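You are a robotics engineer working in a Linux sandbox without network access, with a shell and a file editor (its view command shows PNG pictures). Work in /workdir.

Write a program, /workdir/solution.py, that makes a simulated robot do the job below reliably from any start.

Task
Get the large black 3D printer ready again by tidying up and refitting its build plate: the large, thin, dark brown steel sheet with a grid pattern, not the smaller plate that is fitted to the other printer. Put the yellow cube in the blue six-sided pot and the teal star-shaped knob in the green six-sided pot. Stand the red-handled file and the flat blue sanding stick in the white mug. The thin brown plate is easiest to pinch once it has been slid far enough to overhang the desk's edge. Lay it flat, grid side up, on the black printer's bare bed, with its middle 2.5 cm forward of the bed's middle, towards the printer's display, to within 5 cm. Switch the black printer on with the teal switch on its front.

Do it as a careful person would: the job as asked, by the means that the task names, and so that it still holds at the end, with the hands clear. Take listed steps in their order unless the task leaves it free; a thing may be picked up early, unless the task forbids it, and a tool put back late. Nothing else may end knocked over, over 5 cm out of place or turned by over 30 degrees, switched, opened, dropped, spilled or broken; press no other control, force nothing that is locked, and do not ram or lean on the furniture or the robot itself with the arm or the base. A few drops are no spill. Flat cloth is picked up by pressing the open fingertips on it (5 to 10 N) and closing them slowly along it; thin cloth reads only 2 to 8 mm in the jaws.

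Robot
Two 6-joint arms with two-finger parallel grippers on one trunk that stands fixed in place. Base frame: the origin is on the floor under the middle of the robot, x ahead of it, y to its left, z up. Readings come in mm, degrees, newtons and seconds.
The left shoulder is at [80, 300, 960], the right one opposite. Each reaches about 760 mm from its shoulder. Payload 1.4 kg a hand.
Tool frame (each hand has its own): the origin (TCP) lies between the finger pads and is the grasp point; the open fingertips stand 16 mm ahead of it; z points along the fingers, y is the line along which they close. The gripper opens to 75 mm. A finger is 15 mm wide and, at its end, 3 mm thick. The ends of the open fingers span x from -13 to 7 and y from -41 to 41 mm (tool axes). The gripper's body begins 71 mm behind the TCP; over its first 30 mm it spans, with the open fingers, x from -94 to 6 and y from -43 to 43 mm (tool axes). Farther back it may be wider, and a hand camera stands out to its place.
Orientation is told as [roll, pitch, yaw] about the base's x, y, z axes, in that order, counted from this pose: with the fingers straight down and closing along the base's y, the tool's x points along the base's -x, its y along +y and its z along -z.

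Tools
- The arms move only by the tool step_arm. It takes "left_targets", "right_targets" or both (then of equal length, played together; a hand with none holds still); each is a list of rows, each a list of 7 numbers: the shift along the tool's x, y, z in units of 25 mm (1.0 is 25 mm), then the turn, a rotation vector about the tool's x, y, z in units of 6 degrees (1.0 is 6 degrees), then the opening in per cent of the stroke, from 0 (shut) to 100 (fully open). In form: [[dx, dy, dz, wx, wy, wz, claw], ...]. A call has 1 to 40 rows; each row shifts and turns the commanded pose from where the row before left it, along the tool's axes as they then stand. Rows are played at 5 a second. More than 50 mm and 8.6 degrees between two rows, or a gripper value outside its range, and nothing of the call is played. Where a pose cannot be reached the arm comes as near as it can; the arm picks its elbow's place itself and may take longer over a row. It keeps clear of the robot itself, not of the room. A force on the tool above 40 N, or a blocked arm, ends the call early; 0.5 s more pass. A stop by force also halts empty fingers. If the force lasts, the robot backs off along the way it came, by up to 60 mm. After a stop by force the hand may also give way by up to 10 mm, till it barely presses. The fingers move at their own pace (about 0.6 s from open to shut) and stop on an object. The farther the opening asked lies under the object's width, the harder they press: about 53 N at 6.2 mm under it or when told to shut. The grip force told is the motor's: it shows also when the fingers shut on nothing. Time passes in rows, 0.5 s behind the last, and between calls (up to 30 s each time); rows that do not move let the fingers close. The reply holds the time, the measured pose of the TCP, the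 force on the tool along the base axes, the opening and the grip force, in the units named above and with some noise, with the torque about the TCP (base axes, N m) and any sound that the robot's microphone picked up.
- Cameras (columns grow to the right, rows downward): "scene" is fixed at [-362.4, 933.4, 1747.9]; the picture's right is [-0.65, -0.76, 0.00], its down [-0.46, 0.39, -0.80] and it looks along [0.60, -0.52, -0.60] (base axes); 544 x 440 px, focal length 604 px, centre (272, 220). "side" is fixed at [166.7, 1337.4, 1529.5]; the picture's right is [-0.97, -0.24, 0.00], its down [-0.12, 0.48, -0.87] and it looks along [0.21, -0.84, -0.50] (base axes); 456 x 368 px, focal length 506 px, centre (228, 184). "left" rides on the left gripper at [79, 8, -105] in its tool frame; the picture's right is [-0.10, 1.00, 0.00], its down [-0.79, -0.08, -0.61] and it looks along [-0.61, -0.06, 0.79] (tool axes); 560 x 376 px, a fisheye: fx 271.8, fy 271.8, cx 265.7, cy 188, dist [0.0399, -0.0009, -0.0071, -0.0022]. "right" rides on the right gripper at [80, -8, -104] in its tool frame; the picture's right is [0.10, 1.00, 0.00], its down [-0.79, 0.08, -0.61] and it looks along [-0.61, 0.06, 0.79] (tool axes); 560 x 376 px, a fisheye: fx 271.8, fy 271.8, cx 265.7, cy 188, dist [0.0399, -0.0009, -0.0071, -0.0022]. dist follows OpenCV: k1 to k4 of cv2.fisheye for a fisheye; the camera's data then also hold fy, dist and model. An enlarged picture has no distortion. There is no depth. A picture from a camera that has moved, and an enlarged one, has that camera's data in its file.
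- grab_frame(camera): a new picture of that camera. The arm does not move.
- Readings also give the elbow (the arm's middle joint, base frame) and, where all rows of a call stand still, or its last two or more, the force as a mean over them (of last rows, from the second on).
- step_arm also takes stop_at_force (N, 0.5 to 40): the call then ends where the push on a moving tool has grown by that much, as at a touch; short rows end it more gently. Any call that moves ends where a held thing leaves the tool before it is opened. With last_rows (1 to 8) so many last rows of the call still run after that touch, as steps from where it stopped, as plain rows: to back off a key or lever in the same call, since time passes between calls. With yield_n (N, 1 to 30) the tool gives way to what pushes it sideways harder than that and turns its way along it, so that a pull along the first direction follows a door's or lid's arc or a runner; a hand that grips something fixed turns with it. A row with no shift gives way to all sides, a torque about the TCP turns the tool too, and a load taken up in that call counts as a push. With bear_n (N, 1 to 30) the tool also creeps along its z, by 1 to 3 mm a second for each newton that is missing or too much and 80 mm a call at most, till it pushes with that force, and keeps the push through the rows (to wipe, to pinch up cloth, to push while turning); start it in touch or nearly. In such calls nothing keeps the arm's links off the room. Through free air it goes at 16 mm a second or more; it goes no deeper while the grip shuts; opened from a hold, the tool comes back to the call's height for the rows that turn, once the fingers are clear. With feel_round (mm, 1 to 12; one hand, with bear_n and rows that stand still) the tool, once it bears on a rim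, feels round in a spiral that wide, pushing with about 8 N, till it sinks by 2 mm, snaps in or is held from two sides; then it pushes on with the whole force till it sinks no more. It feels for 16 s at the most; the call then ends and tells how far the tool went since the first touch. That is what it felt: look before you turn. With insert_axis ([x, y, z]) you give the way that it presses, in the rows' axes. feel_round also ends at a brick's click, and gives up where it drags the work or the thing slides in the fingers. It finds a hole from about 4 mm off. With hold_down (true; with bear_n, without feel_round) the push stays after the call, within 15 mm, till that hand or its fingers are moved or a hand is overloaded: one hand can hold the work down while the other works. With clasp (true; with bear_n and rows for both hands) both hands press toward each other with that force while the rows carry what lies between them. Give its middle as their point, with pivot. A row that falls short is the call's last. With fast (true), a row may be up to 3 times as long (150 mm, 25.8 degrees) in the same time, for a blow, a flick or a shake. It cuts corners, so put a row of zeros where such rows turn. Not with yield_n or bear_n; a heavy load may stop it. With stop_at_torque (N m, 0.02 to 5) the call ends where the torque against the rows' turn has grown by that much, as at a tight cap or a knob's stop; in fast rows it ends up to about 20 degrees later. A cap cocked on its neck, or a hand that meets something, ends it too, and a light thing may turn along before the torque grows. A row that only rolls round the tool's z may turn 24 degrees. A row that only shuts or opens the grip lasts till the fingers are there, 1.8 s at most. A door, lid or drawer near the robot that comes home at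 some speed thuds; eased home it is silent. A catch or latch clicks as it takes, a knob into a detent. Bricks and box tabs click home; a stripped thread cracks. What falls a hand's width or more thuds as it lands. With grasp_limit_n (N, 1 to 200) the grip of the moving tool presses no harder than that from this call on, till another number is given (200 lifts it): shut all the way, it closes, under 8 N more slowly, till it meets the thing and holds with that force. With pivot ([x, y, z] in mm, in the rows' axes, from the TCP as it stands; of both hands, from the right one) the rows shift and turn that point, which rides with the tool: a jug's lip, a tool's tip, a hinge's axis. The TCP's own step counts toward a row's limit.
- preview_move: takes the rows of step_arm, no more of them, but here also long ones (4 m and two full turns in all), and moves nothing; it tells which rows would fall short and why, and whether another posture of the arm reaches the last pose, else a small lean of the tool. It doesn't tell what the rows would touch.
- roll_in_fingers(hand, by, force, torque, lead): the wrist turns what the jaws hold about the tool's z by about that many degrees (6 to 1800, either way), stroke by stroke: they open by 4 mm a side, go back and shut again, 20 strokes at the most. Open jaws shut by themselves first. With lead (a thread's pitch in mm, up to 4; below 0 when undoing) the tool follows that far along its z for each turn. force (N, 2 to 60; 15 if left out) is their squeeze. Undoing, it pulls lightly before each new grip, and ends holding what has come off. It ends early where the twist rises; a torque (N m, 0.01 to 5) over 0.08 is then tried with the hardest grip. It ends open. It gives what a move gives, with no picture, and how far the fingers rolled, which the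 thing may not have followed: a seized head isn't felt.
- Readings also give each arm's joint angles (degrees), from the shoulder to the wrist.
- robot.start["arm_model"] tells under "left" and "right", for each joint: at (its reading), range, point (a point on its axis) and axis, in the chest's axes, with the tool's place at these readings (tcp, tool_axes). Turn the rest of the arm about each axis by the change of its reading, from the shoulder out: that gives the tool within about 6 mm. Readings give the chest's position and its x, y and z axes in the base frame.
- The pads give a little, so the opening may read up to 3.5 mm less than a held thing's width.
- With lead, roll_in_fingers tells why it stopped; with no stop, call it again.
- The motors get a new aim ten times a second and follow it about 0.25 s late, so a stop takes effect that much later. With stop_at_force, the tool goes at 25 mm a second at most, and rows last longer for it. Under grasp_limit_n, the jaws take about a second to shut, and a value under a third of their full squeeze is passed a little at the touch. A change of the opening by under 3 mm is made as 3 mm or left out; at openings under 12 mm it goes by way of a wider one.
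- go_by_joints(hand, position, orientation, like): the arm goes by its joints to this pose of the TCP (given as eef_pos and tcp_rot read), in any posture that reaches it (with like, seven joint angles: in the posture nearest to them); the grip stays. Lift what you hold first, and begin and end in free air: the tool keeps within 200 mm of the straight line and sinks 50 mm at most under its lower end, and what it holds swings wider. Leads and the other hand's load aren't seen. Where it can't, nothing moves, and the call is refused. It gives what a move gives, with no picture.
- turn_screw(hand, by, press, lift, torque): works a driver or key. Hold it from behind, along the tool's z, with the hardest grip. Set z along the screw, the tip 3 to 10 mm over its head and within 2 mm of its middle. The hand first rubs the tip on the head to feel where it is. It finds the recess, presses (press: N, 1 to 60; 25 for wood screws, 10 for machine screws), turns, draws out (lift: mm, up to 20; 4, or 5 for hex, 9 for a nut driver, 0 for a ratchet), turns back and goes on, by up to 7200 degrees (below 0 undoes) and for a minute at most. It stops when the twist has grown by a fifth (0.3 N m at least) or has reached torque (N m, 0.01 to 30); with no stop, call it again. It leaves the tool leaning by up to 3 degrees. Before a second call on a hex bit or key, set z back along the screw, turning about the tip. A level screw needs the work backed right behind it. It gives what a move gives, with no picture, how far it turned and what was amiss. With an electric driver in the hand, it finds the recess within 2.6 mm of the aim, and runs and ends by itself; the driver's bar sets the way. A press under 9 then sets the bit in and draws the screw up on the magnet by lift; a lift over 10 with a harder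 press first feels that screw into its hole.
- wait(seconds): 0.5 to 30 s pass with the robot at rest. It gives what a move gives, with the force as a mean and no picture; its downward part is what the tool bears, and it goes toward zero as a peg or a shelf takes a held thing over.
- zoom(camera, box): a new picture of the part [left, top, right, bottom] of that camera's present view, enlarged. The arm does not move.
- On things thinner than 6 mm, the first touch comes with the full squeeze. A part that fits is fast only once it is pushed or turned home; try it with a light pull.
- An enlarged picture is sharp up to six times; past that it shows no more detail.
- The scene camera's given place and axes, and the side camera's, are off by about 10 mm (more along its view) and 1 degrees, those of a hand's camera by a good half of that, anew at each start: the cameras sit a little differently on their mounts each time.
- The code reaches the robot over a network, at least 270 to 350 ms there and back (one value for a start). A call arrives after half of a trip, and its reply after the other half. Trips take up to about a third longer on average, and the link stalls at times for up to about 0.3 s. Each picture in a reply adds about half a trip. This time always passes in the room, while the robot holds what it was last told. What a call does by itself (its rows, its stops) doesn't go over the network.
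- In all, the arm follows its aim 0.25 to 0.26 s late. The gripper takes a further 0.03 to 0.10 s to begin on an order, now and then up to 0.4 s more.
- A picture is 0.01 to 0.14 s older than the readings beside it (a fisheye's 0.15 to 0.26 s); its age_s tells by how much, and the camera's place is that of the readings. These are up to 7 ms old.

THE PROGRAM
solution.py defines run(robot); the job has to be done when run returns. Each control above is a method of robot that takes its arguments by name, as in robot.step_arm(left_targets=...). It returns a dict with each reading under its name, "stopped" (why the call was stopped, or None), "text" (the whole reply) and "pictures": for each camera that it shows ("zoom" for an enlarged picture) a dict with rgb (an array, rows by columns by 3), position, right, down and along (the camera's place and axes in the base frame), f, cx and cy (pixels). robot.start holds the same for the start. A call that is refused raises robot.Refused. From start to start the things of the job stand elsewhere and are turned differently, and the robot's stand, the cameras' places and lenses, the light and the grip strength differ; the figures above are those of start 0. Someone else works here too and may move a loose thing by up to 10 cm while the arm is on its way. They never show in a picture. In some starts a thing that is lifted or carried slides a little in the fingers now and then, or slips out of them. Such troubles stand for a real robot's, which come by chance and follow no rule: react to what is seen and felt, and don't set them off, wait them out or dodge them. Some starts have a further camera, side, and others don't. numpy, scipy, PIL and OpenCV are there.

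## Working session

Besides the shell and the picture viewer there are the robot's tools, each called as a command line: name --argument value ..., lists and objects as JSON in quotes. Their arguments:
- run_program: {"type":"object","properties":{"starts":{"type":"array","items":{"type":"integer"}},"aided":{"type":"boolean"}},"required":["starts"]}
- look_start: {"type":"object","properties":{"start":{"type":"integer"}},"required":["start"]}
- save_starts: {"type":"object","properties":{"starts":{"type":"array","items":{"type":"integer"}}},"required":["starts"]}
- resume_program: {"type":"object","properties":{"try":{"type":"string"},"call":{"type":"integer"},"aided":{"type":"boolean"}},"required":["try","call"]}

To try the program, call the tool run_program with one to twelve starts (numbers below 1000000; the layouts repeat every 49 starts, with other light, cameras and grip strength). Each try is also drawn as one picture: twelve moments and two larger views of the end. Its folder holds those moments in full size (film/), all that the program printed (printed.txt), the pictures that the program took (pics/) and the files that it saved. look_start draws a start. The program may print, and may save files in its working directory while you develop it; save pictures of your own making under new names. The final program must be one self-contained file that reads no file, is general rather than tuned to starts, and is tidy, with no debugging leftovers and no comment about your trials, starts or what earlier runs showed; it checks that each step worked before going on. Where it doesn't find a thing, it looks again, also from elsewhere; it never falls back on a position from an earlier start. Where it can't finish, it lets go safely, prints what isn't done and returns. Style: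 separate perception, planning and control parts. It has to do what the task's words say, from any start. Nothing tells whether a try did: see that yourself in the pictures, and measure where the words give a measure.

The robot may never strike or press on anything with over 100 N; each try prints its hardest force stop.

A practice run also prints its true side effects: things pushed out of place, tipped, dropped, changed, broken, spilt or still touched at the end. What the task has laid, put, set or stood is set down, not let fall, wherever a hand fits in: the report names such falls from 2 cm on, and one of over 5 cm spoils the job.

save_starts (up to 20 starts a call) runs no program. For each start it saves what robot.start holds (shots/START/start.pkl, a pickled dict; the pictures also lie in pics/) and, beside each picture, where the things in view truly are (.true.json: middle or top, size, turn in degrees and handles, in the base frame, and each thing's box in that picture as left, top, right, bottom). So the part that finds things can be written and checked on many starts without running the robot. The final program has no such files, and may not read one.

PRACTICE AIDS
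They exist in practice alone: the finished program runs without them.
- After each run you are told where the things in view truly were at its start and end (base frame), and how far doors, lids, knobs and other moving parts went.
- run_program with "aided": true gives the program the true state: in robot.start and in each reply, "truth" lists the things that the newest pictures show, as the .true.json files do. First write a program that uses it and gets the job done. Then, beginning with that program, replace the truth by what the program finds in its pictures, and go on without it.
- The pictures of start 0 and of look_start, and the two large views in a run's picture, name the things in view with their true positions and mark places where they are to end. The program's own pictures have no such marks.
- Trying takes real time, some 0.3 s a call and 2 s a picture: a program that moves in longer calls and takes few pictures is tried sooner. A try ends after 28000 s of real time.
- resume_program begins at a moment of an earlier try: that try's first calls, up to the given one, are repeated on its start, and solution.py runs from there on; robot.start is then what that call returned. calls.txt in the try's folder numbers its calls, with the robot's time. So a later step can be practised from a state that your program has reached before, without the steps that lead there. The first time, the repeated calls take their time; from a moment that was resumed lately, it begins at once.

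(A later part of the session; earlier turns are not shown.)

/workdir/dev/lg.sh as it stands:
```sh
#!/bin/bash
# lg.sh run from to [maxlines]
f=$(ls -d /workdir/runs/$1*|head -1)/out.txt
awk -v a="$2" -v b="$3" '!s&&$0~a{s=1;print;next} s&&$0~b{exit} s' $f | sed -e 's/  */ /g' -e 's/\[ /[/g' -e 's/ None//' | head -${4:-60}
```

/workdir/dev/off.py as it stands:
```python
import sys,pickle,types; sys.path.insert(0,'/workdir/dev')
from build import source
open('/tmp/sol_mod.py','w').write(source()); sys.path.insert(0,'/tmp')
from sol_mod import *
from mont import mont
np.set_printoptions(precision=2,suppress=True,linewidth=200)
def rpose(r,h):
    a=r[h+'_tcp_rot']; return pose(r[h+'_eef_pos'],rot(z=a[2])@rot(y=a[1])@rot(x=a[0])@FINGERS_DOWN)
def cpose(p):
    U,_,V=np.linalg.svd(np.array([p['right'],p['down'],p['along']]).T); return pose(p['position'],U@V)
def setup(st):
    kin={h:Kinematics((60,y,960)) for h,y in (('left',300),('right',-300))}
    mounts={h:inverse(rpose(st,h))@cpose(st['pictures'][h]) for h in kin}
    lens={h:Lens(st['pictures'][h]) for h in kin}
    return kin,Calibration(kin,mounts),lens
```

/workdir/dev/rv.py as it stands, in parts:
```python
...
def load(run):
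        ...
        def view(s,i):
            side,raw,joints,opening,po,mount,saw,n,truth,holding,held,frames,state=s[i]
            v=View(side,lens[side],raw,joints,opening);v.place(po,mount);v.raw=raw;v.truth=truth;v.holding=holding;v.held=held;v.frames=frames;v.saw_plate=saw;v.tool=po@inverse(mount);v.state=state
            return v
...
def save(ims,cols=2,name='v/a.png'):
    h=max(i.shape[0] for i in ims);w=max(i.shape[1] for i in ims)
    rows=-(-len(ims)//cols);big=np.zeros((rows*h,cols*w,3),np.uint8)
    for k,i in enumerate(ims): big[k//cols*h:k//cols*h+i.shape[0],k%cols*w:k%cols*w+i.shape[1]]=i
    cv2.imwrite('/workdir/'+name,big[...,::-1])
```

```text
truly, at the start (base frame, mm): test cube middle [555.0, 292.0, 754.0], turned -90.0 degrees; printed plant pot middle [395.0, 506.0, 768.0], turned 130.0 degrees; printed star knob middle [555.0, 222.0, 753.0], turned -90.0 degrees; printed plant pot middle [520.0, 521.0, 768.0], turned 98.0 degrees; hand file middle [435.0, 237.0, 747.0], turned -90.0 degrees; mug middle [669.0, 543.0, 787.0], turned -97.0 degrees; sanding stick middle [490.0, 242.0, 745.0], turned -90.0 degrees; build plate middle [488.0, 212.0, 746.0], turned -90.0 degrees; portal printer bed compartment top [728.0, -290.0, 885.0], turned -90.0 degrees; portal printer power switch middle [455.0, -158.0, 794.0], slid to 0.0 (shut 0.0, open 14.0); portal printer print button middle [461.0, -345.0, 796.0], slid to -0.0 (shut 0.0, open 3.0); portal printer heat button middle [461.0, -385.0, 796.0], slid to -0.0 (shut 0.0, open 3.0); portal printer level button middle [461.0, -425.0, 796.0], slid to -0.0 (shut 0.0, open 3.0); middle desk unit top drawer middle [578.0, 232.0, 627.0], slid to 0.0 (shut 0.0, open 400.0); portal printer bed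 middle [740.0, -290.0, 875.0], slid to -70.0 (shut -70.0, open 90.0); filament spool middle [525.0, -668.0, 858.0], turned -172.0 degrees
truly, at the end (base frame, mm): test cube middle [393.0, 500.0, 756.0], turned -60.0 degrees; printed plant pot middle [394.0, 503.0, 768.0], turned 131.0 degrees; printed star knob middle [521.0, 521.0, 756.0], turned -50.0 degrees; printed plant pot middle [520.0, 521.0, 768.0], turned 98.0 degrees; hand file middle [665.0, 549.0, 814.0], turned 71.0 degrees; mug middle [669.0, 543.0, 787.0], turned -97.0 degrees; sanding stick middle [653.0, 570.0, 817.0], turned -88.0 degrees; build plate middle [695.0, -293.0, 893.0], turned -90.0 degrees; portal printer bed compartment top [728.0, -290.0, 885.0], turned -90.0 degrees; portal printer power switch middle [455.0, -172.0, 794.0], slid to 14.0 (shut 0.0, open 14.0); portal printer level button middle [461.0, -425.0, 796.0], slid to -0.0 (shut 0.0, open 3.0); filament spool middle [525.0, -668.0, 858.0], turned -172.0 degrees; portal printer heat button middle [461.0, -385.0, 796.0], slid to -0.0 (shut 0.0, open 3.0); spool stand front roller middle [471.0, -676.0, 762.0], turned to 0.4 degrees (shut 0.0, open 360.0); portal printer print button middle [461.0, -345.0, 796.0], slid to -0.0 (shut 0.0, open 3.0); spool stand middle [525.0, -668.0, 760.0], turned -82.0 degrees
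truly, parts that move: portal printer power switch slides from 0 (shut) to 14 (open) mm: 0 at the start, 0 to 14 on the way, 14 at the end; portal printer print button slides from 0 (shut) to 3 (open) mm: -0 at the start, -0 to -0 on the way, -0 at the end; portal printer heat button slides from 0 (shut) to 3 (open) mm: -0 at the start, -0 to -0 on the way, -0 at the end; portal printer level button slides from 0 (shut) to 3 (open) mm: -0 at the start, -0 to -0 on the way, -0 at the end; middle desk unit top drawer slides from 0 (shut) to 400 (open) mm: 0 at the start, 0 to 0 on the way, 0 at the end; portal printer bed slides from -70 (shut) to 90 (open) mm: -70 at the start, -70 to -70 on the way, -70 at the end; portal printer gantry slides from 0 (shut) to 250 (open) mm: 250 at the start, 250 to 250 on the way, 250 at the end; portal printer print head slides from -135 (shut) to 135 (open) mm: 130 at the start, 130 to 130 on the way, 130 at the end
All done.
time 289.1

start 230: the program ran to its end; ended at 293 s after 151 calls; force stops 0; side effects: none; picture: runs/024_start230/film.png
truly, at the start (base frame, mm): test cube middle [605.0, 87.0, 754.0], turned -90.0 degrees; printed plant pot middle [460.0, 249.0, 768.0], turned 48.0 degrees; printed star knob middle [605.0, 17.0, 753.0], turned -90.0 degrees; printed plant pot middle [563.0, 324.0, 768.0], turned 90.0 degrees; hand file middle [485.0, 32.0, 747.0], turned -90.0 degrees; mug middle [726.0, 331.0, 787.0], turned -158.0 degrees; sanding stick middle [540.0, 37.0, 745.0], turned -90.0 degrees; build plate middle [538.0, 7.0, 746.0], turned -90.0 degrees; portal printer bed compartment top [778.0, -340.0, 885.0], turned -90.0 degrees; portal printer power switch middle [505.0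, -208.0, 794.0], slid to 0.0 (shut 0.0, open 14.0); portal printer print button middle [511.0, -395.0, 796.0], slid to -0.0 (shut 0.0, open 3.0); portal printer heat button middle [511.0, -435.0, 796.0], slid to -0.0 (shut 0.0, open 3.0); portal printer level button middle [511.0, -475.0, 796.0], slid to -0.0 (shut 0.0, open 3.0); middle desk unit top drawer middle [628.0, 182.0, 627.0], slid to 0.0 (shut 0.0, open 400.0); portal printer bed middle [790.0, -340.0, 875.0], slid to -70.0 (shut -70.0, open 90.0); left desk unit top drawer middle [628.0, 550.0, 627.0], slid to 0.0 (shut 0.0, open 400.0)
truly, at the end (base frame, mm): test cube middle [457.0, 249.0, 756.0], turned -101.0 degrees; printed plant pot middle [459.0, 249.0, 768.0], turned 48.0 degrees; printed star knob middle [562.0, 322.0, 756.0], turned -58.0 degrees; printed plant pot middle [562.0, 323.0, 768.0], turned 90.0 degrees; hand file middle [732.0, 346.0, 814.0], turned -43.0 degrees; mug middle [726.0, 331.0, 787.0], turned -158.0 degrees; sanding stick middle [733.0, 326.0, 817.0], turned 25.0 degrees; build plate middle [745.0, -340.0, 891.0], turned -90.0 degrees; portal printer bed compartment top [778.0, -340.0, 885.0], turned -90.0 degrees; portal printer power switch middle [505.0, -222.0, 794.0], slid to 14.0 (shut 0.0, open 14.0); portal printer level button middle [511.0, -475.0, 796.0], slid to -0.0 (shut 0.0, open 3.0); portal printer heat button middle [511.0, -435.0, 796.0], slid to -0.0 (shut 0.0, open 3.0); portal printer print button middle [511.0, -395.0, 796.0], slid to -0.0 (shut 0.0, open 3.0); filament spool middle [575.0, -718.0, 858.0], turned -172.0 degrees; spool stand front roller middle [521.0, -726.0, 762.0], turned to 0.4 degrees (shut 0.0, open 360.0); spool stand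 middle [575.0, -718.0, 760.0], turned -82.0 degrees
truly, parts that move: portal printer power switch slides from 0 (shut) to 14 (open) mm: 0 at the start, 0 to 14 on the way, 14 at the end; portal printer print button slides from 0 (shut) to 3 (open) mm: -0 at the start, -0 to -0 on the way, -0 at the end; portal printer heat button slides from 0 (shut) to 3 (open) mm: -0 at the start, -0 to -0 on the way, -0 at the end; portal printer level button slides from 0 (shut) to 3 (open) mm: -0 at the start, -0 to -0 on the way, -0 at the end; middle desk unit top drawer slides from 0 (shut) to 400 (open) mm: 0 at the start, 0 to 0 on the way, 0 at the end; portal printer bed slides from -70 (shut) to 90 (open) mm: -70 at the start, -70 to -70 on the way, -70 at the end; left desk unit top drawer slides from 0 (shut) to 400 (open) mm: 0 at the start, 0 to 0 on the way, 0 at the end; portal printer gantry slides from 0 (shut) to 250 (open) mm: 250 at the start, 250 to 250 on the way, 250 at the end
All done.
time 292.4

start 231: the program ran to its end; ended at 292 s after 158 calls; force stops 0; side effects: none; picture: runs/024_start231/film.png
truly, at the start (base frame, mm): test cube middle [555.0, 211.0, 754.0], turned -90.0 degrees; printed plant pot middle [513.0, 343.0, 768.0], turned 105.0 degrees; printed star knob middle [555.0, 141.0, 753.0], turned -90.0 degrees; printed plant pot middle [479.0, 449.0, 768.0], turned 117.0 degrees; hand file middle [435.0, 156.0, 747.0], turned -90.0 degrees; mug middle [750.0, 426.0, 787.0], turned -49.0 degrees; sanding stick middle [490.0, 161.0, 745.0], turned -90.0 degrees; build plate middle [488.0, 131.0, 746.0], turned -90.0 degrees; portal printer bed compartment top [728.0, -390.0, 885.0], turned -90.0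 degrees; portal printer power switch middle [455.0, -258.0, 794.0], slid to 0.0 (shut 0.0, open 14.0); portal printer print button middle [461.0, -445.0, 796.0], slid to -0.0 (shut 0.0, open 3.0); portal printer heat button middle [461.0, -485.0, 796.0], slid to -0.0 (shut 0.0, open 3.0); portal printer level button middle [461.0, -525.0, 796.0], slid to -0.0 (shut 0.0, open 3.0); portal printer bed middle [740.0, -390.0, 875.0], slid to -70.0 (shut -70.0, open 90.0); middle desk unit top drawer middle [578.0, 132.0, 627.0], slid to 0.0 (shut 0.0, open 400.0); left desk unit top drawer middle [578.0, 500.0, 627.0], slid to 0.0 (shut 0.0, open 400.0)
truly, at the end (base frame, mm): test cube middle [515.0, 340.0, 756.0], turned -86.0 degrees; printed plant pot middle [514.0, 341.0, 768.0], turned 103.0 degrees; printed star knob middle [480.0, 449.0, 756.0], turned -57.0 degrees; printed plant pot middle [479.0, 449.0, 768.0], turned 117.0 degrees; hand file middle [746.0, 456.0, 817.0], turned -79.0 degrees; mug middle [750.0, 426.0, 787.0], turned -49.0 degrees; sanding stick middle [711.0, 441.0, 817.0], turned -169.0 degrees; build plate middle [696.0, -392.0, 891.0], turned -90.0 degrees; portal printer bed compartment top [728.0, -390.0, 885.0], turned -90.0 degrees; portal printer power switch middle [455.0, -272.0, 794.0], slid to 14.0 (shut 0.0, open 14.0); portal printer level button middle [461.0, -525.0, 796.0], slid to -0.0 (shut 0.0, open 3.0); portal printer heat button middle [461.0, -485.0, 796.0], slid to -0.0 (shut 0.0, open 3.0); portal printer print button middle [461.0, -445.0, 796.0], slid to -0.0 (shut 0.0, open 3.0); filament spool middle [525.0, -768.0, 858.0], turned -172.0 degrees; spool stand middle [525.0, -768.0, 760.0], turned -82.0 degrees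; portal printer print head middle [649.0, -520.0, 1198.0], slid to 130.0 (shut -135.0, open 135.0)
truly, parts that move: portal printer power switch slides from 0 (shut) to 14 (open) mm: 0 at the start, 0 to 14 on the way, 14 at the end; portal printer print button slides from 0 (shut) to 3 (open) mm: -0 at the start, -0 to -0 on the way, -0 at the end; portal printer heat button slides from 0 (shut) to 3 (open) mm: -0 at the start, -0 to -0 on the way, -0 at the end; portal printer level button slides from 0 (shut) to 3 (open) mm: -0 at the start, -0 to -0 on the way, -0 at the end; portal printer bed slides from -70 (shut) to 90 (open) mm: -70 at the start, -70 to -70 on the way, -70 at the end; middle desk unit top drawer slides from 0 (shut) to 400 (open) mm: 0 at the start, 0 to 0 on the way, 0 at the end; left desk unit top drawer slides from 0 (shut) to 400 (open) mm: 0 at the start, 0 to 0 on the way, 0 at the end; portal printer gantry slides from 0 (shut) to 250 (open) mm: 250 at the start, 250 to 250 on the way, 250 at the end
All done.
time 291.9

start 232: the program ran to its end; ended at 283 s after 145 calls; force stops 0; side effects: none; picture: runs/024_start232/film.png
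truly, at the start (base frame, mm): test cube middle [555.0, 285.0, 754.0], turned -90.0 degrees; printed plant pot middle [446.0, 507.0, 768.0], turned -175.0 degrees; printed star knob middle [555.0, 215.0, 753.0], turned -90.0 degrees; printed plant pot middle [569.0, 559.0, 768.0], turned -32.0 degrees; hand file middle [435.0, 230.0, 747.0], turned -90.0 degrees; mug middle [731.0, 558.0, 787.0], turned 64.0 degrees; sanding stick middle [490.0, 235.0, 745.0], turned -90.0 degrees; build plate middle [488.0, 205.0, 746.0], turned -90.0 degrees; portal printer bed compartment top [728.0, -290.0, 885.0], turned -90.0 degrees; portal printer power switch middle [455.0, -158.0, 794.0], slid to 0.0 (shut 0.0, open 14.0); portal printer print button middle [461.0, -345.0, 796.0], slid to -0.0 (shut 0.0, open 3.0); portal printer heat button middle [461.0, -385.0, 796.0], slid to -0.0 (shut 0.0, open 3.0); portal printer level button middle [461.0, -425.0, 796.0], slid to -0.0 (shut 0.0, open 3.0); middle desk unit top drawer middle [578.0, 232.0, 627.0], slid to 0.0 (shut 0.0, open 400.0); portal printer bed middle [740.0, -290.0, 875.0], slid to -70.0 (shut -70.0, open 90.0); filament spool middle [525.0, -668.0, 858.0], turned -172.0 degrees
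truly, at the end (base frame, mm): test cube middle [447.0, 505.0, 756.0], turned -62.0 degrees; printed plant pot middle [446.0, 506.0, 768.0], turned -176.0 degrees; printed star knob middle [569.0, 558.0, 756.0], turned -48.0 degrees; printed plant pot middle [569.0, 559.0, 768.0], turned -32.0 degrees; hand file middle [714.0, 532.0, 814.0], turned 50.0 degrees; mug middle [731.0, 558.0, 787.0], turned 64.0 degrees; sanding stick middle [709.0, 556.0, 817.0], turned 88.0 degrees; build plate middle [700.0, -290.0, 891.0], turned -90.0 degrees; portal printer bed compartment top [728.0, -290.0, 885.0], turned -90.0 degrees; portal printer level button middle [461.0, -425.0, 796.0], slid to -0.0 (shut 0.0, open 3.0); filament spool middle [525.0, -668.0, 858.0], turned -172.0 degrees; portal printer heat button middle [461.0, -385.0, 796.0], slid to -0.0 (shut 0.0, open 3.0); spool stand front roller middle [471.0, -676.0, 762.0], turned to 0.4 degrees (shut 0.0, open 360.0); portal printer print button middle [461.0, -345.0, 796.0], slid to -0.0 (shut 0.0, open 3.0); spool stand middle [525.0, -668.0, 760.0], turned -82.0 degrees
truly, parts that move: portal printer power switch slides from 0 (shut) to 14 (open) mm: 0 at the start, 0 to 14 on the way, 14 at the end; portal printer print button slides from 0 (shut) to 3 (open) mm: -0 at the start, -0 to -0 on the way, -0 at the end; portal printer heat button slides from 0 (shut) to 3 (open) mm: -0 at the start, -0 to -0 on the way, -0 at the end; portal printer level button slides from 0 (shut) to 3 (open) mm: -0 at the start, -0 to -0 on the way, -0 at the end; middle desk unit top drawer slides from 0 (shut) to 400 (open) mm: 0 at the start, 0 to 0 on the way, 0 at the end; portal printer bed slides from -70 (shut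) to 90 (open) mm: -70 at the start, -70 to -70 on the way, -70 at the end; portal printer gantry slides from 0 (shut) to 250 (open) mm: 250 at the start, 250 to 250 on the way, 250 at the end; portal printer print head slides from -135 (shut) to 135 (open) mm: 130 at the start, 130 to 130 on the way, 130 at the end
All done.
time 282.6

start 233: the program ran to its end; ended at 282 s after 143 calls; force stops 0; side effects: none; picture: runs/024_start233/film.png
truly, at the start (base frame, mm): test cube middle [555.0, 242.0, 754.0], turned -90.0 degrees; printed plant pot middle [395.0, 403.0, 768.0], turned 98.0 degrees; printed star knob middle [555.0, 172.0, 753.0], turned -90.0 degrees; printed plant pot middle [541.0, 403.0, 768.0], turned -158.0 degrees; hand file middle [435.0, 187.0, 747.0], turned -90.0 degrees; mug middle [666.0, 485.0, 787.0], turned -179.0 degrees; sanding stick middle [490.0, 192.0, 745.0], turned -90.0 degrees; build plate middle [488.0, 162.0, 746.0], turned -90.0 degrees; portal printer bed compartment top [728.0, -290.0, 885.0], turned -90.0 degrees; portal printer power switch middle [455.0, -158.0, 794.0], slid to 0.0 (shut 0.0, open 14.0); portal printer print button middle [461.0, -345.0, 796.0], slid to -0.0 (shut 0.0, open 3.0); portal printer heat button middle [461.0, -385.0, 796.0], slid to -0.0 (shut 0.0, open 3.0); portal printer level button middle [461.0, -425.0, 796.0], slid to -0.0 (shut 0.0, open 3.0); middle desk unit top drawer middle [578.0, 232.0, 627.0], slid to 0.0 (shut 0.0, open 400.0); portal printer bed middle [740.0, -290.0, 875.0], slid to -70.0 (shut -70.0, open 90.0); filament spool middle [525.0, -668.0, 858.0], turned -172.0 degrees
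truly, at the end (base frame, mm): test cube middle [388.0, 401.0, 756.0], turned -73.0 degrees; printed plant pot middle [394.0, 402.0, 768.0], turned 96.0 degrees; printed star knob middle [540.0, 402.0, 756.0], turned -65.0 degrees; printed plant pot middle [541.0, 403.0, 768.0], turned -158.0 degrees; hand file middle [673.0, 478.0, 814.0], turned 37.0 degrees; mug middle [666.0, 485.0, 787.0], turned -179.0 degrees; sanding stick middle [676.0, 504.0, 817.0], turned -160.0 degrees; build plate middle [689.0, -294.0, 893.0], turned -90.0 degrees; portal printer bed compartment top [728.0, -290.0, 885.0], turned -90.0 degrees; portal printer level button middle [461.0, -425.0, 796.0], slid to -0.0 (shut 0.0, open 3.0); filament spool middle [525.0, -668.0, 858.0], turned -172.0 degrees; portal printer heat button middle [461.0, -385.0, 796.0], slid to -0.0 (shut 0.0, open 3.0); spool stand front roller middle [471.0, -676.0, 762.0], turned to 0.4 degrees (shut 0.0, open 360.0); portal printer print button middle [461.0, -345.0, 796.0], slid to -0.0 (shut 0.0, open 3.0); spool stand middle [525.0, -668.0, 760.0], turned -82.0 degrees
truly, parts that move: portal printer power switch slides from 0 (shut) to 14 (open) mm: 0 at the start, 0 to 14 on the way, 14 at the end; portal printer print button slides from 0 (shut) to 3 (open) mm: -0 at the start, -0 to -0 on the way, -0 at the end; portal printer heat button slides from 0 (shut) to 3 (open) mm: -0 at the start, -0 to -0 on the way, -0 at the end; portal printer level button slides from 0 (shut) to 3 (open) mm: -0 at the start, -0 to -0 on the way, -0 at the end; middle desk unit top drawer slides from 0 (shut) to 400 (open) mm: 0 at the start, 0 to 0 on the way, 0 at the end; portal printer bed slides from -70 (shut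) to 90 (open) mm: -70 at the start, -70 to -70 on the way, -70 at the end; portal printer gantry slides from 0 (shut) to 250 (open) mm: 250 at the start, 250 to 250 on the way, 250 at the end; portal printer print head slides from -135 (shut) to 135 (open) mm: 130 at the start, 130 to 130 on the way, 130 at the end
All done.
time 281.7

start 234: the program ran to its end; ended at 284 s after 142 calls; force stops 0; side effects: none; picture: runs/024_start234/film.png
truly, at the start (base frame, mm): test cube middle [505.0, 196.0, 754.0], turned -90.0 degrees; printed plant pot middle [342.0, 378.0, 768.0], turned -16.0 degrees; printed star knob middle [505.0, 126.0, 753.0], turned -90.0 degrees; printed plant pot middle [450.0, 476.0, 768.0], turned 44.0 degrees; hand file middle [385.0, 141.0, 747.0], turned -90.0 degrees; mug middle [620.0, 407.0, 787.0], turned -96.0 degrees; sanding stick middle [440.0, 146.0, 745.0], turned -90.0 degrees; build plate middle [438.0, 116.0, 746.0], turned -90.0 degrees; portal printer bed compartment top [678.0, -440.0, 885.0], turned -90.0 degrees; portal printer power switch middle [405.0, -308.0, 794.0], slid to 0.0 (shut 0.0, open 14.0); portal printer print button middle [411.0, -495.0, 796.0], slid to -0.0 (shut 0.0, open 3.0); portal printer heat button middle [411.0, -535.0, 796.0], slid to -0.0 (shut 0.0, open 3.0); portal printer level button middle [411.0, -575.0, 796.0], slid to -0.0 (shut 0.0, open 3.0); portal printer bed middle [690.0, -440.0, 875.0], slid to -70.0 (shut -70.0, open 90.0); left desk unit top drawer middle [528.0, 450.0, 627.0], slid to 0.0 (shut 0.0, open 400.0); middle desk unit top drawer middle [528.0, 82.0, 627.0], slid to 0.0 (shut 0.0, open 400.0)
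truly, at the end (base frame, mm): test cube middle [340.0, 376.0, 756.0], turned -75.0 degrees; printed plant pot middle [342.0, 378.0, 768.0], turned -16.0 degrees; printed star knob middle [451.0, 476.0, 756.0], turned -43.0 degrees; printed plant pot middle [450.0, 476.0, 768.0], turned 44.0 degrees; hand file middle [612.0, 416.0, 814.0], turned 46.0 degrees; mug middle [620.0, 407.0, 787.0], turned -96.0 degrees; sanding stick middle [610.0, 442.0, 817.0], turned 88.0 degrees; build plate middle [647.0, -441.0, 891.0], turned -90.0 degrees; portal printer bed compartment top [678.0, -440.0, 885.0], turned -90.0 degrees; portal printer power switch middle [405.0, -322.0, 794.0], slid to 14.0 (shut 0.0, open 14.0); portal printer heat button middle [411.0, -535.0, 796.0], slid to -0.0 (shut 0.0, open 3.0); portal printer level button middle [411.0, -575.0, 796.0], slid to -0.0 (shut 0.0, open 3.0); portal printer print button middle [411.0, -495.0, 796.0], slid to -0.0 (shut 0.0, open 3.0); filament spool middle [475.0, -818.0, 858.0], turned -172.0 degrees; portal printer print head middle [599.0, -570.0, 1198.0], slid to 130.0 (shut -135.0, open 135.0); spool stand front roller middle [421.0, -826.0, 762.0], turned to 0.4 degrees (shut 0.0, open 360.0)
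truly, parts that move: portal printer power switch slides from 0 (shut) to 14 (open) mm: 0 at the start, 0 to 14 on the way, 14 at the end; portal printer print button slides from 0 (shut) to 3 (open) mm: -0 at the start, -0 to -0 on the way, -0 at the end; portal printer heat button slides from 0 (shut) to 3 (open) mm: -0 at the start, -0 to -0 on the way, -0 at the end; portal printer level button slides from 0 (shut) to 3 (open) mm: -0 at the start, -0 to -0 on the way, -0 at the end; portal printer bed slides from -70 (shut) to 90 (open) mm: -70 at the start, -70 to -70 on the way, -70 at the end; left desk unit top drawer slides from 0 (shut) to 400 (open) mm: 0 at the start, 0 to 0 on the way, 0 at the end; middle desk unit top drawer slides from 0 (shut) to 400 (open) mm: 0 at the start, 0 to 0 on the way, 0 at the end; portal printer gantry slides from 0 (shut) to 250 (open) mm: 250 at the start, 250 to 250 on the way, 250 at the end
All done.
time 283.7
```

```bash
cd /workdir; python3 dev/sm.py 024; dev/lg.sh 024_start226 "carry_plate" "switch_on" 90
```

```text
024_start218 277.2
    82.5 pick teal knob: printed star knob [506, 296, 753] -91 0 [741, 765]
    144.9 pick sanding stick: sanding stick [439, 316, 745] -90 1 [741, 748]
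    151.2 slip stand_in_mug sanding stick d[ 0.  6. -0.] tilt+1
024_start219 290.1
    67.0 pick yellow cube: test cube [555, 314, 754] -90 0 [741, 766]
    98.6 put_in_pot teal knob: printed plant pot12 [518, 441, 768] 93 0 [740, 796]
024_start220 285.9
    61.2 pick yellow cube: test cube [505, 324, 754] -91 1 [741, 767]
    79.1 pick teal knob: printed star knob [514, 338, 753] -97 0 [741, 765]
    85.6 pick teal knob: printed star knob [515, 336, 753] -98 0 [741, 766]
    159.7 slip stand_in_mug sanding stick d[ 0. -6. -2.] tilt-1
024_start226 320.5
    58.9 pick yellow cube: test cube [555, 168, 754] -90 0 [741, 766]
    80.8 pick teal knob: printed star knob [554, 99, 753] -92 0 [741, 765]
    145.2 pick sanding stick: sanding stick [488, 120, 745] -91 1 [741, 749]
    238.1 STOP stopped in row 10 (right hand): the force on the tool passed its limit at 40 N (the readings are from aft
    238.1 TEXT stops so far: 1, the hardest at 40 N
    238.1 ! the right arm did not get there: stopped in row 10 (right hand): the force on the tool passed its limit at 4
    247.0 TEXT stops so far: 1, the hardest at 40 N
024_start227 294.4
    61.2 pick yellow cube: test cube [605, 241, 754] -90 0 [741, 766]
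024_start228 302.1
    62.8 pick yellow cube: test cube [556, 217, 754] -91 1 [741, 767]
    87.3 pick teal knob: printed star knob [555, 149, 753] -90 1 [741, 766]
024_start229 289.1
    60.4 pick yellow cube: test cube [555, 290, 754] -90 0 [741, 766]
    70.3 put_in_pot yellow cube: printed plant pot16 [394, 503, 768] 131 0 [740, 796]
    82.4 pick teal knob: printed star knob [555, 220, 753] -90 0 [741, 765]
024_start230 292.4
    59.5 pick yellow cube: test cube [604, 84, 754] -91 0 [741, 766]
    105.6 pick file: hand file [488, 31, 747] -91 0 [741, 754]
    149.5 pick sanding stick: sanding stick [542, 34, 745] -90 0 [741, 748]
024_start231 291.9
    57.5 pick yellow cube: test cube [555, 208, 754] -92 0 [742, 767]
    66.9 put_in_pot yellow cube: printed plant pot13 [514, 341, 768] 103 0 [740, 796]
    99.4 pick file: hand file [391, 106, 747] -94 0 [741, 753]
    106.5 pick file: hand file [394, 97, 747] -93 0 [741, 753]
    106.5 pick file: sanding stick [492, 154, 745] -89 0 [741, 748]
    106.5 pick file: build plate [490, 124, 746] -89 0 [740, 752]
    108.8 pick file: hand file [390, 89, 747] -93 0 [741, 753]
    108.8 pick file: sanding stick [495, 151, 745] -89 0 [741, 748]
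    108.8 pick file: build plate [493, 120, 746] -89 0 [740, 752]
    115.3 slip stand_in_mug file d[ -5.  11. -12.] tilt+0
    118.8 slip stand_in_mug file d[ 8.  5. -1.] tilt+0
    148.4 pick sanding stick: sanding stick [491, 152, 745] -90 0 [741, 748]
024_start232 282.6
    88.3 slip put_in_pot teal knob d[-6. -2.  2.] tilt+0
    105.9 pick file: hand file [437, 230, 747] -90 0 [741, 753]
    155.3 slip stand_in_mug sanding stick d[-3. -6. -0.] tilt+0
    159.4 slip stand_in_mug sanding stick d[1. 6. 0.] tilt+1
024_start233 281.7
    59.6 pick yellow cube: test cube [556, 238, 754] -90 0 [742, 767]
    81.4 pick teal knob: printed star knob [554, 170, 753] -93 0 [741, 765]
    104.5 pick file: hand file [433, 187, 747] -90 0 [741, 753]
    148.7 pick sanding stick: sanding stick [488, 193, 745] -91 0 [741, 748]
    154.9 slip stand_in_mug sanding stick d[-5. -7. -3.] tilt+0
024_start234 283.7
    148.9 pick sanding stick: sanding stick [441, 144, 745] -90 1 [741, 748]
 190.1 #99 carry_plate
 195.1 #100 tr l [248 540 1002] F [3 3 0] w 49.7 q [51 8 90 71 2 4]
 195.1 #100 find_plate right
 200.2 #101 tr r [393 31 966] F [1 0 0] w 0.0 q [48 40 50 70 -2 2]
 200.2 #102 look 25 plate True [471.1 92.5 -1.2]
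 200.2 #102 calibrate right
 202.5 #103 tr r [391 61 919] F [0 0 -1] w 75.0 q [50 34 73 44 -3 2]
 202.5 #104 look 26 plate True [471.3 92.4 -1.1]
 205.3 #105 tr r [444 70 898] F [-7 -6 -3] w 75.0 q [45 48 53 53 12 -32]
 205.3 #106 look 27 plate True [473.5 92.7 -1. ]
 205.3 #106 fingers True [-6.3 -4.8 7.9 0.3 0.1 -0.4]
 208.8 #107 tr r [381 82 904] F [4 5 1] w 75.0 q [54 44 60 54 -16 37]
 208.8 #108 look 28 plate True [476.3 93.8 -0.7]
 212.3 #109 tr r [386 -171 920] F [6 2 1] w 0.0 q [24 3 115 33 -4 3]
 212.3 #110 look 29 plate True [476.4 93. -0.7]
 212.3 #110 find black printer 1.00 [455.1 -108.3 739.1] 0
 212.3 #110 pinch_tab right 
 216.2 #111 tr r [338 94 810] F [1 1 0] w 50.6 q [56 42 85 28 12 -33]
 216.2 #112 look 30 plate True [476.1 92.8 -0.6]
 219.2 #113 st r [337 93 758] F [0 0 5] w 50.4 err [-1.6 -1.1 3.1] 0.4
 220.9 #114 grip (0,) r [339 95 758] F [0 -1 5] w 24.6
 222.9 #115 TRUTH build plate [458.0, 90.0, 753.0] -91.0 2 [740.0, 766.0]
 222.9 #115 st r [336 89 771] F [1 1 -5] w 24.6 err [-3.3 -4.6 -8.9] 1.3
 224.9 #116 TRUTH build plate [454.0, 87.0, 755.0] -90.0 3 [740.0, 770.0]
 227.0 #118 TRUTH build plate [455.0, 88.0, 762.0] -91.0 5 [740.0, 784.0]
 228.0 #119 TRUTH build plate [456.0, 90.0, 766.0] -91.0 6 [740.0, 792.0]
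 228.0 #119 settle 3 [-7.9 -6.1 -15.9] [-4.6 -3.8 -1.9]
 228.0 #119 st r [334 90 791] F [3 4 -8] w 24.6 err [-4.8 -4. -1.5] 1.7
 232.2 #120 TRUTH build plate [505.0, -44.0, 904.0] -85.0 17 [848.0, 960.0]
 232.2 #120 st r [381 -65 925] F [7 6 -2] w 25.1 err [-11.1 8.6 4.7] 3.8
 235.5 #121 TRUTH build plate [517.0, -239.0, 888.0] -87.0 11 [850.0, 927.0]
 235.5 #121 st r [392 -247 926] F [4 2 -3] w 25.7 err [-0.1 -5.4 6.1] 2.1
 238.1 #122 TRUTH build plate [542.0, -241.0, 891.0] -90.0 14 [852.0, 929.0]
 238.1 #122 STOP stopped in row 10 (right hand): the force on the tool passed its limit at 40 N (the readings are from after the stop); the commanded pose is now the measured one
 238.1 #122 TEXT stops so far: 1, the hardest at 40 N
 238.1 #122 ! the right arm did not get there: stopped in row 10 (right hand): the force on the tool passed its limit at 40 N (the readings are from after the stop); the commanded pose is now the measured one
 238.1 #122 let_go right
 247.0 #123 TRUTH build plate [467.0, 95.0, 746.0] -90.0 0 [740.0, 752.0]
 247.0 #123 TEXT stops so far: 1, the hardest at 40 N
 248.2 #124 TEXT stops so far: 1, the hardest at 40 N
 248.2 #124 st r [343 92 764] F [1 2 8] w 24.2 err [3.2 -2.9 5.6] 0.9
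 249.4 #125 TEXT stops so far: 1, the hardest at 40 N
 249.4 #125 grip (39.2,) r [346 94 758] F [0 -2 2] w 39.2
 251.6 #126 TEXT stops so far: 1, the hardest at 40 N
 251.6 #126 st r [349 74 810] F [6 7 -2] w 39.2 err [4.6 -3.1 -4.6] 1.2
 251.6 #126 carry_plate
 251.6 #126 find_plate right
 254.5 #127 TEXT stops so far: 1, the hardest at 40 N
 254.5 #127 tr r [372 -66 1005] F [2 2 -1] w 39.2 q [40 19 76 64 -3 2]
 254.5 #128 look 31 plate False [476.1 92.8 -0.6]
 257.4 #129 TEXT stops so far: 1, the hardest at 40 N
 257.4 #129 tr r [401 -173 917] F [3 3 1] w 0.0 q [23 5 114 31 -4 2]
 257.4 #130 look 32 plate True [480.1 93.1 -0.3]
 257.4 #130 find black printer 1.00 [455.2 -109.9 738.7] -0
 257.4 #130 pinch_tab right 
 261.2 #131 TEXT stops so far: 1, the hardest at 40 N
 261.2 #131 tr r [349 92 807] F [-3 -4 1] w 50.2 q [55 43 85 27 11 -35]
 261.2 #132 look 33 plate True [479.9 94. -0.1]
 264.4 #133 TEXT stops so far: 1, the hardest at 40 N
 264.4 #133 st r [348 92 758] F [-2 -4 5] w 49.9 err [5.9 -1.7 2.6] 1.2
 266.1 #134 TRUTH build plate [473.0, 96.0, 746.0] -90.0 0 [740.0, 752.0]
 266.1 #134 TEXT stops so far: 1, the hardest at 40 N
 266.1 #134 grip (0,) r [348 94 758] F [0 0 5] w 24.6
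 268.1 #135 TRUTH build plate [467.0, 92.0, 751.0] -90.0 1 [740.0, 762.0]
 268.1 #135 TEXT stops so far: 1, the hardest at 40 N
 268.1 #135 st r [343 89 768] F [1 2 -4] w 24.6 err [0.5 -3.6 -12.4] 0.6
 270.2 #136 TRUTH build plate [463.0, 88.0, 754.0] -90.0 3 [740.0, 768.0]
 270.2 #136 TEXT stops so far: 1, the hardest at 40 N
 271.2 #137 TEXT stops so far: 1, the hardest at 40 N
 272.2 #138 TRUTH build plate [461.0, 87.0, 762.0] -91.0 5 [740.0, 783.0]
 272.2 #138 TEXT stops so far: 1, the hardest at 40 N
 273.3 #139 TRUTH build plate [463.0, 94.0, 769.0] -91.0 6 [741.0, 797.0]
 273.3 #139 TEXT stops so far: 1, the hardest at 40 N
 273.3 #139 settle 3 [-2.6 -8.5 -18.9] [-2.3 -0.6 0.6]
 273.3 #139 st r [340 92 793] F [4 6 -7] w 24.6 err [-2.5 -0.8 0.7] 1.5
 277.6 #140 TRUTH build plate [514.0, -71.0, 914.0] -89.0 5 [892.0, 936.0]
 277.6 #140 TEXT stops so far: 1, the hardest at 40 N
 277.6 #140 st r [388 -78 925] F [4 3 -3] w 24.6 err [-3.4 -2.7 4.7] 0.4
 280.6 #141 TRUTH build plate [518.0, -241.0, 916.0] -89.0 5 [894.0, 938.0]
 280.6 #141 TEXT stops so far: 1, the hardest at 40 N
 280.6 #141 st r [392 -246 926] F [-2 2 -5] w 24.6 err [0.2 -2.7 5.7] 0.9
 283.8 #142 TRUTH build plate [698.0, -238.0, 918.0] -89.0 6 [891.0, 944.0]
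 283.8 #142 TEXT stops so far: 1, the hardest at 40 N
 283.8 #142 st r [574 -243 927] F [-16 0 -6] w 24.6 err [-0.2 0.5 10.1] 0.9
 284.9 #143 TEXT stops so far: 1, the hardest at 40 N
 285.9 #144 TRUTH build plate [698.0, -240.0, 906.0] -89.0 5 [882.0, 930.0]
 285.9 #144 TEXT stops so far: 1, the hardest at 40 N
 285.9 #144 settle 2 [0.2 0.6 10.7] [0.5 -0.2 -0.1]
 287.9 #145 TRUTH build plate [701.0, -241.0, 899.0] -90.0 5 [880.0, 917.0]
 287.9 #145 TEXT stops so far: 1, the hardest at 40 N
```

```bash
cd /workdir; cat > dev/t15.py <<'E'
# plate carry: width and true tilt at each leg
import sys,glob,re
for d in sorted(sum((glob.glob('/workdir/runs/%s*'%a) for a in sys.argv[1:]),[])):
    try: L=open(d+'/out.txt').read().splitlines()
    except: continue
    on=False;out=[];tilt=0;low=0
    for l in L:
        if re.search(r'grip \(0,\) r',l): on=True;out.append('\n   ' if out else '')
        m=re.search(r'TRUTH build plate \[.*?\] (\S+) (\d+) \[(\d+)',l)
        if m: tilt=int(m.group(2));low=int(m.group(3))
        if on:
            m=re.search(r'(grip|st).*? r \[.*?\] F \[(.*?)\] w (\S+)',l)
            if m: out.append('%s/%d/%d'%(m.group(3),tilt,low))
            if re.search(r'grip \([1-9]',l): on=False
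    print(d.split('/')[-1],' '.join(out))
E
python3 dev/t15.py 017 020 022 023 024
```

```text
017_start106  24.6/0/740 24.6/2/740 24.6/1/766 24.6/2/900 24.6/1/901 24.6/3/892 24.6/5/880 59.8/0/885
017_start109  24.6/0/740 24.6/2/740 24.6/1/771 24.6/2/901 24.6/2/901 24.6/3/899 24.6/4/881 59.6/0/885
017_start113  24.6/0/740 24.6/2/740 24.6/1/767 24.6/2/900 24.6/2/900 24.6/2/893 24.6/3/883 59.7/1/885
017_start124  24.8/0/740 24.8/2/740 24.8/2/760 24.8/1/899 24.8/1/893 24.8/2/885 24.8/3/882 59.8/0/885
017_start129 
017_start146  24.6/0/740 24.6/3/740 24.6/1/766 24.6/1/900 24.6/1/901 24.6/2/890 24.6/5/880 59.6/1/885
017_start20  24.6/0/740 24.6/2/740 24.6/1/763 14.9/0/740 
    24.6/0/740 24.6/2/740 24.6/2/760 24.6/2/895 24.6/1/892 24.4/3/879 24.4/7/874 60.5/1/885
017_start44  24.8/0/740 24.8/2/740 24.8/1/764 24.8/2/900 24.8/2/899 24.8/6/880 24.8/9/872 59.7/0/885
020_start200  24.6/1/740 24.6/2/740 24.6/1/770 24.6/1/898 24.6/1/901 24.6/3/887 24.6/6/875 59.5/0/885
020_start201  24.8/0/740 24.8/2/740 24.8/1/764 24.8/3/902 24.8/1/901 24.8/5/890 24.8/8/878 59.8/1/885
020_start202  24.8/0/740 24.8/2/740 24.8/0/772 24.8/2/897 24.8/2/897 24.8/5/878 24.8/9/869 59.5/1/883
020_start203  24.6/0/740 24.6/2/740 24.6/2/762 24.6/2/900 24.6/1/902 24.6/1/889 24.6/2/883 59.7/0/885
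020_start204  24.6/0/740 24.6/2/740 24.6/1/769 24.6/2/896 24.6/2/898 24.6/3/887 24.6/6/880 59.7/1/885
020_start205  24.8/0/740 14.9/0/740 
    24.8/0/740 24.8/2/740 24.8/1/767 24.8/2/903 24.8/1/903 24.8/2/885 24.8/1/884 59.6/0/885
020_start206  24.6/0/740 24.6/2/740 24.6/1/765 24.6/1/901 24.6/1/903 24.6/2/884 24.6/5/875 59.6/0/885
020_start207  24.6/0/740 24.6/2/740 24.6/1/769 24.6/2/899 24.4/1/893 24.4/2/893 24.4/3/882 60.4/1/885
020_start208  24.6/0/740 24.6/3/740 24.6/1/764 24.6/2/900 24.6/1/897 24.6/5/885 24.6/8/876 59.7/0/885
020_start209  24.8/0/740 24.8/2/740 24.8/2/762 24.8/2/899 24.8/2/898 24.8/5/884 24.8/8/878 59.8/0/885
022_start210  24.8/0/740 24.8/2/740 24.8/1/769 24.8/3/900 24.8/2/900 24.8/3/890 24.8/6/879 59.5/5/880
022_start213  24.7/0/740 24.7/2/740 24.7/2/764 24.7/2/902 24.7/1/904 24.7/2/889 24.7/1/884 59.7/0/885
023_start215  24.6/0/740 24.6/3/740 24.6/2/762 24.6/1/901 24.6/2/885 24.6/2/885 24.6/2/883 59.7/0/885
023_start216  24.8/0/740 24.8/2/740 24.8/1/763 24.8/3/902 24.8/3/900 24.8/10/882 24.8/11/870 59.6/11/870
023_start217  24.6/0/740 24.6/2/740 24.6/1/767 24.6/2/903 24.6/1/903 24.6/3/892 24.6/5/880 59.5/0/885
023_start218 
023_start219 
023_start220  24.8/0/740 24.5/2/740 24.5/1/765 24.5/2/904 24.5/1/904 24.5/1/891 24.5/2/883 59.8/0/885
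023_start221  24.7/0/740 24.7/2/740 24.7/2/763 24.7/1/902 24.7/1/893 24.7/2/885 24.7/2/883 59.7/0/885
023_start222  24.8/0/740 24.7/2/740 24.7/2/763 24.7/1/898 24.6/2/885 24.6/1/885 24.6/2/883 59.6/0/885
023_start223  24.6/0/740 24.6/2/740 24.6/1/768 24.6/2/898 24.6/2/899 24.6/2/888 24.6/4/883 59.6/1/885
023_start224  24.6/0/740 24.6/2/740 24.6/2/764 24.6/2/900 24.6/3/899 24.6/2/890 24.6/3/881 59.6/1/885
023_start225  24.7/0/740 24.7/2/740 24.7/2/763 24.7/2/903 24.7/1/904 24.7/1/890 24.7/1/884 59.7/0/885
023_start226  24.6/0/740 24.6/2/740 24.6/7/740 39.6/0/740 
    24.6/0/740 24.6/2/740 24.6/1/763 24.6/3/901 24.6/3/898 24.6/5/888 24.6/5/880 59.6/1/885
024_start218  24.8/0/740 24.8/2/740 24.8/1/768 24.8/1/901 24.8/1/904 24.8/2/887 24.8/1/884 59.8/1/884
024_start219  24.6/0/740 24.6/2/740 24.6/1/767 24.6/1/899 24.6/1/901 24.6/2/889 24.6/4/881 59.7/0/885
024_start220  24.8/0/740 24.8/2/740 24.8/1/765 24.8/1/900 24.8/1/902 24.8/2/885 24.8/1/884 59.8/1/884
024_start226  24.6/0/740 24.6/2/740 24.6/6/740 25.1/17/848 25.7/11/850 24.2/0/740 39.2/0/740 
    24.6/0/740 24.6/1/740 24.6/6/741 24.6/5/892 24.6/5/894 24.6/6/891 24.6/5/880 59.6/0/885
024_start227  24.8/0/740 24.8/2/740 24.8/2/763 24.8/2/897 24.8/2/898 24.8/4/883 24.8/6/874 59.8/6/874
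024_start228  24.6/0/740 24.6/2/740 24.6/2/766 24.6/2/898 24.6/1/900 24.6/2/888 24.6/5/880 59.6/0/885
024_start229  24.7/0/740 24.7/2/740 24.7/1/767 24.7/3/902 24.7/2/900 24.7/4/891 24.7/6/879 59.7/1/885
024_start230  24.7/0/740 24.7/2/740 24.7/2/763 24.7/1/897 24.7/1/900 24.7/5/882 24.7/8/872 59.7/8/874
024_start231  24.8/0/740 24.8/2/740 24.8/1/769 24.8/2/901 24.8/0/899 24.8/2/887 24.8/4/880 59.6/0/885
024_start232  24.7/0/740 24.7/2/740 24.7/1/769 24.7/2/896 24.7/2/899 24.7/5/883 24.7/8/878 59.8/0/885
024_start233  24.6/0/740 24.6/2/740 24.6/1/766 24.6/2/899 24.6/2/898 24.6/5/882 24.6/8/876 59.4/8/876
024_start234  24.8/0/740 24.8/3/740 24.8/2/762 24.8/1/904 24.8/1/895 24.8/2/885 24.8/1/884 59.8/0/885
```

```bash
cd /workdir; dev/lg.sh 024_start226 "hand_over" "carry_plate" 30; ls runs/024_start226 runs/024_start226/film; cat dev/rv.py; cat dev/t7.py
```

```text
 173.5 #90 hand_over
 173.5 #90 find_plate left
 177.2 #91 tr l [425 116 985] F [-7 3 -4] w 0.0 q [-27 36 54 80 0 1]
 177.2 #92 look 23 plate True [495.7 91.6 -0.3]
 177.2 #92 pinch_tab left 
 180.8 #93 tr l [357 91 811] F [2 -2 0] w 49.7 q [-41 36 98 46 0 52]
 180.8 #94 look 24 plate True [496. 91.5 -0.3]
 183.8 #95 st l [357 92 758] F [-4 4 5] w 49.7 err [-1.8 0.1 4. ] 0.2
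 185.0 #96 grip (0,) l [360 91 758] F [0 2 5] w 24.6
 186.8 #97 TRUTH build plate [464.0, 93.0, 748.0] -91.0 1 [739.0, 756.0]
 186.8 #97 st l [335 96 759] F [5 -3 0] w 24.6 err [5.4 -2.6 4.1] 1.4
 188.0 #98 TRUTH build plate [464.0, 93.0, 746.0] -91.0 0 [740.0, 752.0]
 188.0 #98 grip (50.0,) l [333 96 758] F [3 -3 -1] w 49.7
 190.1 #99 st l [329 99 808] F [0 0 -3] w 49.7 err [-0.9 0.9 0.5] 0.2
runs/024_start226:
calls.txt
film
film.png
joints.pkl
out.txt
pics
printed.txt
solution.py
views.pkl

runs/024_start226/film:
00_0s.png
01_17s.png
02_42s.png
03_64s.png
04_83s.png
05_111s.png
06_130s.png
07_164s.png
08_195s.png
09_228s.png
10_292s.png
11_321s.png
# replay helper: load the views of a run
from off import *
def load(run):
    import glob
    d=glob.glob('/workdir/runs/%s*'%run)[0]
    pics,vs=pickle.load(open(d+'/views.pkl','rb'))
    lens={h:Lens(pics[h]) for h in pics}
    out=[]
    class L(list):
        def view(s,i):
            side,raw,joints,opening,po,mount,saw,n,truth,holding,held,frames,state=s[i]
            v=View(side,lens[side],raw,joints,opening);v.place(po,mount);v.raw=raw;v.truth=truth;v.holding=holding;v.held=held;v.frames=frames;v.saw_plate=saw;v.tool=po@inverse(mount);v.state=state
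            return v
    return L(vs)
KINDS={k.name:k for k in (CUBE,KNOB,STICK,FILE,BLUE_POT,GREEN_POT,MUG,PRINTER)}
def draw(v,items,scale=2):
    im=cv2.resize(v.raw,None,fx=scale,fy=scale,interpolation=cv2.INTER_CUBIC)
    for kind,frame,col in items:
        pts,_=silhouette(kind.face or kind.parts,(inverse(frame)@v.pose)[:3,3])
        if kind is FILE: pts=np.r_[pts,[[x,y,6] for x in range(35,126,4) for y in (-5,5)]]
        for p in v.project(apply(frame,pts)):
            cv2.circle(im,(int((p[0]+.5)*scale),int((p[1]+.5)*scale)),1,col,-1)
    return im
def save(ims,cols=2,name='v/a.png'):
    h=max(i.shape[0] for i in ims);w=max(i.shape[1] for i in ims)
    rows=-(-len(ims)//cols);big=np.zeros((rows*h,cols*w,3),np.uint8)
    for k,i in enumerate(ims): big[k//cols*h:k//cols*h+i.shape[0],k%cols*w:k%cols*w+i.shape[1]]=i
    cv2.imwrite('/workdir/'+name,big[...,::-1])
# plan feasibility on all layouts, with arm errors drawn at random
from t5 import *
import collections
rng=np.random.default_rng(int(sys.argv[1]) if len(sys.argv)>1 else 0);ST=collections.defaultdict(list);bad=[]
MOVE=len(sys.argv)>2
for s in range(49):
  for rep in range(3):
    cal,sc=truth_scene(s);st=cal.state;st[:40]=np.r_[cal.ARM_MEAN,cal.ARM_MEAN]
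    for o in (0,20): st[o+3:o+6]=np.clip(rng.normal(0,1,3)*(3,1.6,2.2),-6.5,6.5)
    P=lambda side,wo=(),**k:Planner(cal,side,obstacles(sc,wo),**k)
    def el(side,poses): return min(cal.joints(side,p)[0][2] for p in poses)
    def fail(w): bad.append((s,w,round(st[3],1),round(st[23],1)))
    for k in (CUBE,KNOB):
        g=plan_pinch(P('left',(k,),opening=spread_for(k)),k,sc.frames[k])
        h=g and in_hand(k,g[1],sc.frames[k])
        d=g and plan_drop(P('left',(k,HOLDERS[k]),opening=k.width,load=carried(k.balls,h)),k,sc.frames[HOLDERS[k]],h)
        if not d: fail(k.name+(' drop' if g else ' pick'))
        else: ST[k.name+' fall'].append(apply(d[1]@h,k.middle)[2]-k.middle[2]-744.5);ST[k.name+' tcp'].append(d[1][2,3]);ST[k.name+' elbow'].append(el('left',g+d));ST[k.name+' pitch'].append(int(ang(d[1]).split('/')[1]))
        sc.stowed.add(k)
    for k in (FILE,STICK):
        sc.lean=None if k is FILE else rng.uniform(0,360)
        mp=Planner(cal,'left',obstacles(sc,(k,RODS_IN_MUG)),44)
        stand=lambda held:plan_standing(mp,k,sc.frames[MUG],held,sc.lean)
        g=plan_rod_grasp(P('left',(k,),opening=spread_for(k)),k,sc.frames[k],stand)
        d=g and stand(in_hand(k,g[1],sc.frames[k]))
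        if not d: fail(k.name+(' stand' if g else ' pick'))
        else: ST[k.name+' elbow'].append(el('left',g+d))
        sc.stowed.add(k)
    L,R=P('left',opening=50),P('right',opening=50);pr=sc.frames[PRINTER]
    h=plan_handover(L,R,cal.plate(),pr)
    if h:
        goal=h[3]@inverse(h[1])@cal.plate();c=plan_carry(R,goal,pr);end=c[-3]@inverse(c[1])@goal;e=inverse(pr)@end
        ST['short'].append(260-e[0,3]);ST['lean'].append(-rotvec(e)[1]);ST['carry elbow'].append(el('right',c));ST['carry pitch'].append(int(ang(c[1]).split('/')[1]))
        if not plan_push(P('right',(PRINTER_BED,),opening=50),pr@pose((e[0,3],-132,145)),pr): fail('push')
    else: fail('handover')
    if not plan_switch(P('right',(PRINTER_PANEL,),opening=0),pr,8,0): fail('switch')
for k,v in ST.items(): print(k,np.percentile(v,(0,5,25,50,75,95,100)).round())
print([tuple(x if isinstance(x,(str,int)) else float(x) for x in b) for b in bad])
```

```bash
cd /workdir/dev; cat > /tmp/a.py <<'E'
import sys;sys.path.insert(0,'/workdir/dev')
from rv import *
R=load('024_start226')
from PIL import Image
f=np.array(Image.open('/workdir/runs/024_start226/film/09_228s.png').convert('RGB'))
save([cv2.resize(R.view(29).raw,None,fx=1.5,fy=1.5),cv2.resize(R.view(28).raw,None,fx=1.5,fy=1.5),cv2.resize(f,None,fx=840/f.shape[1],fy=840/f.shape[1]),cv2.resize(R.view(26).raw,None,fx=1.5,fy=1.5)])
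E
python3 /tmp/a.py
```

```text
(no output)
```

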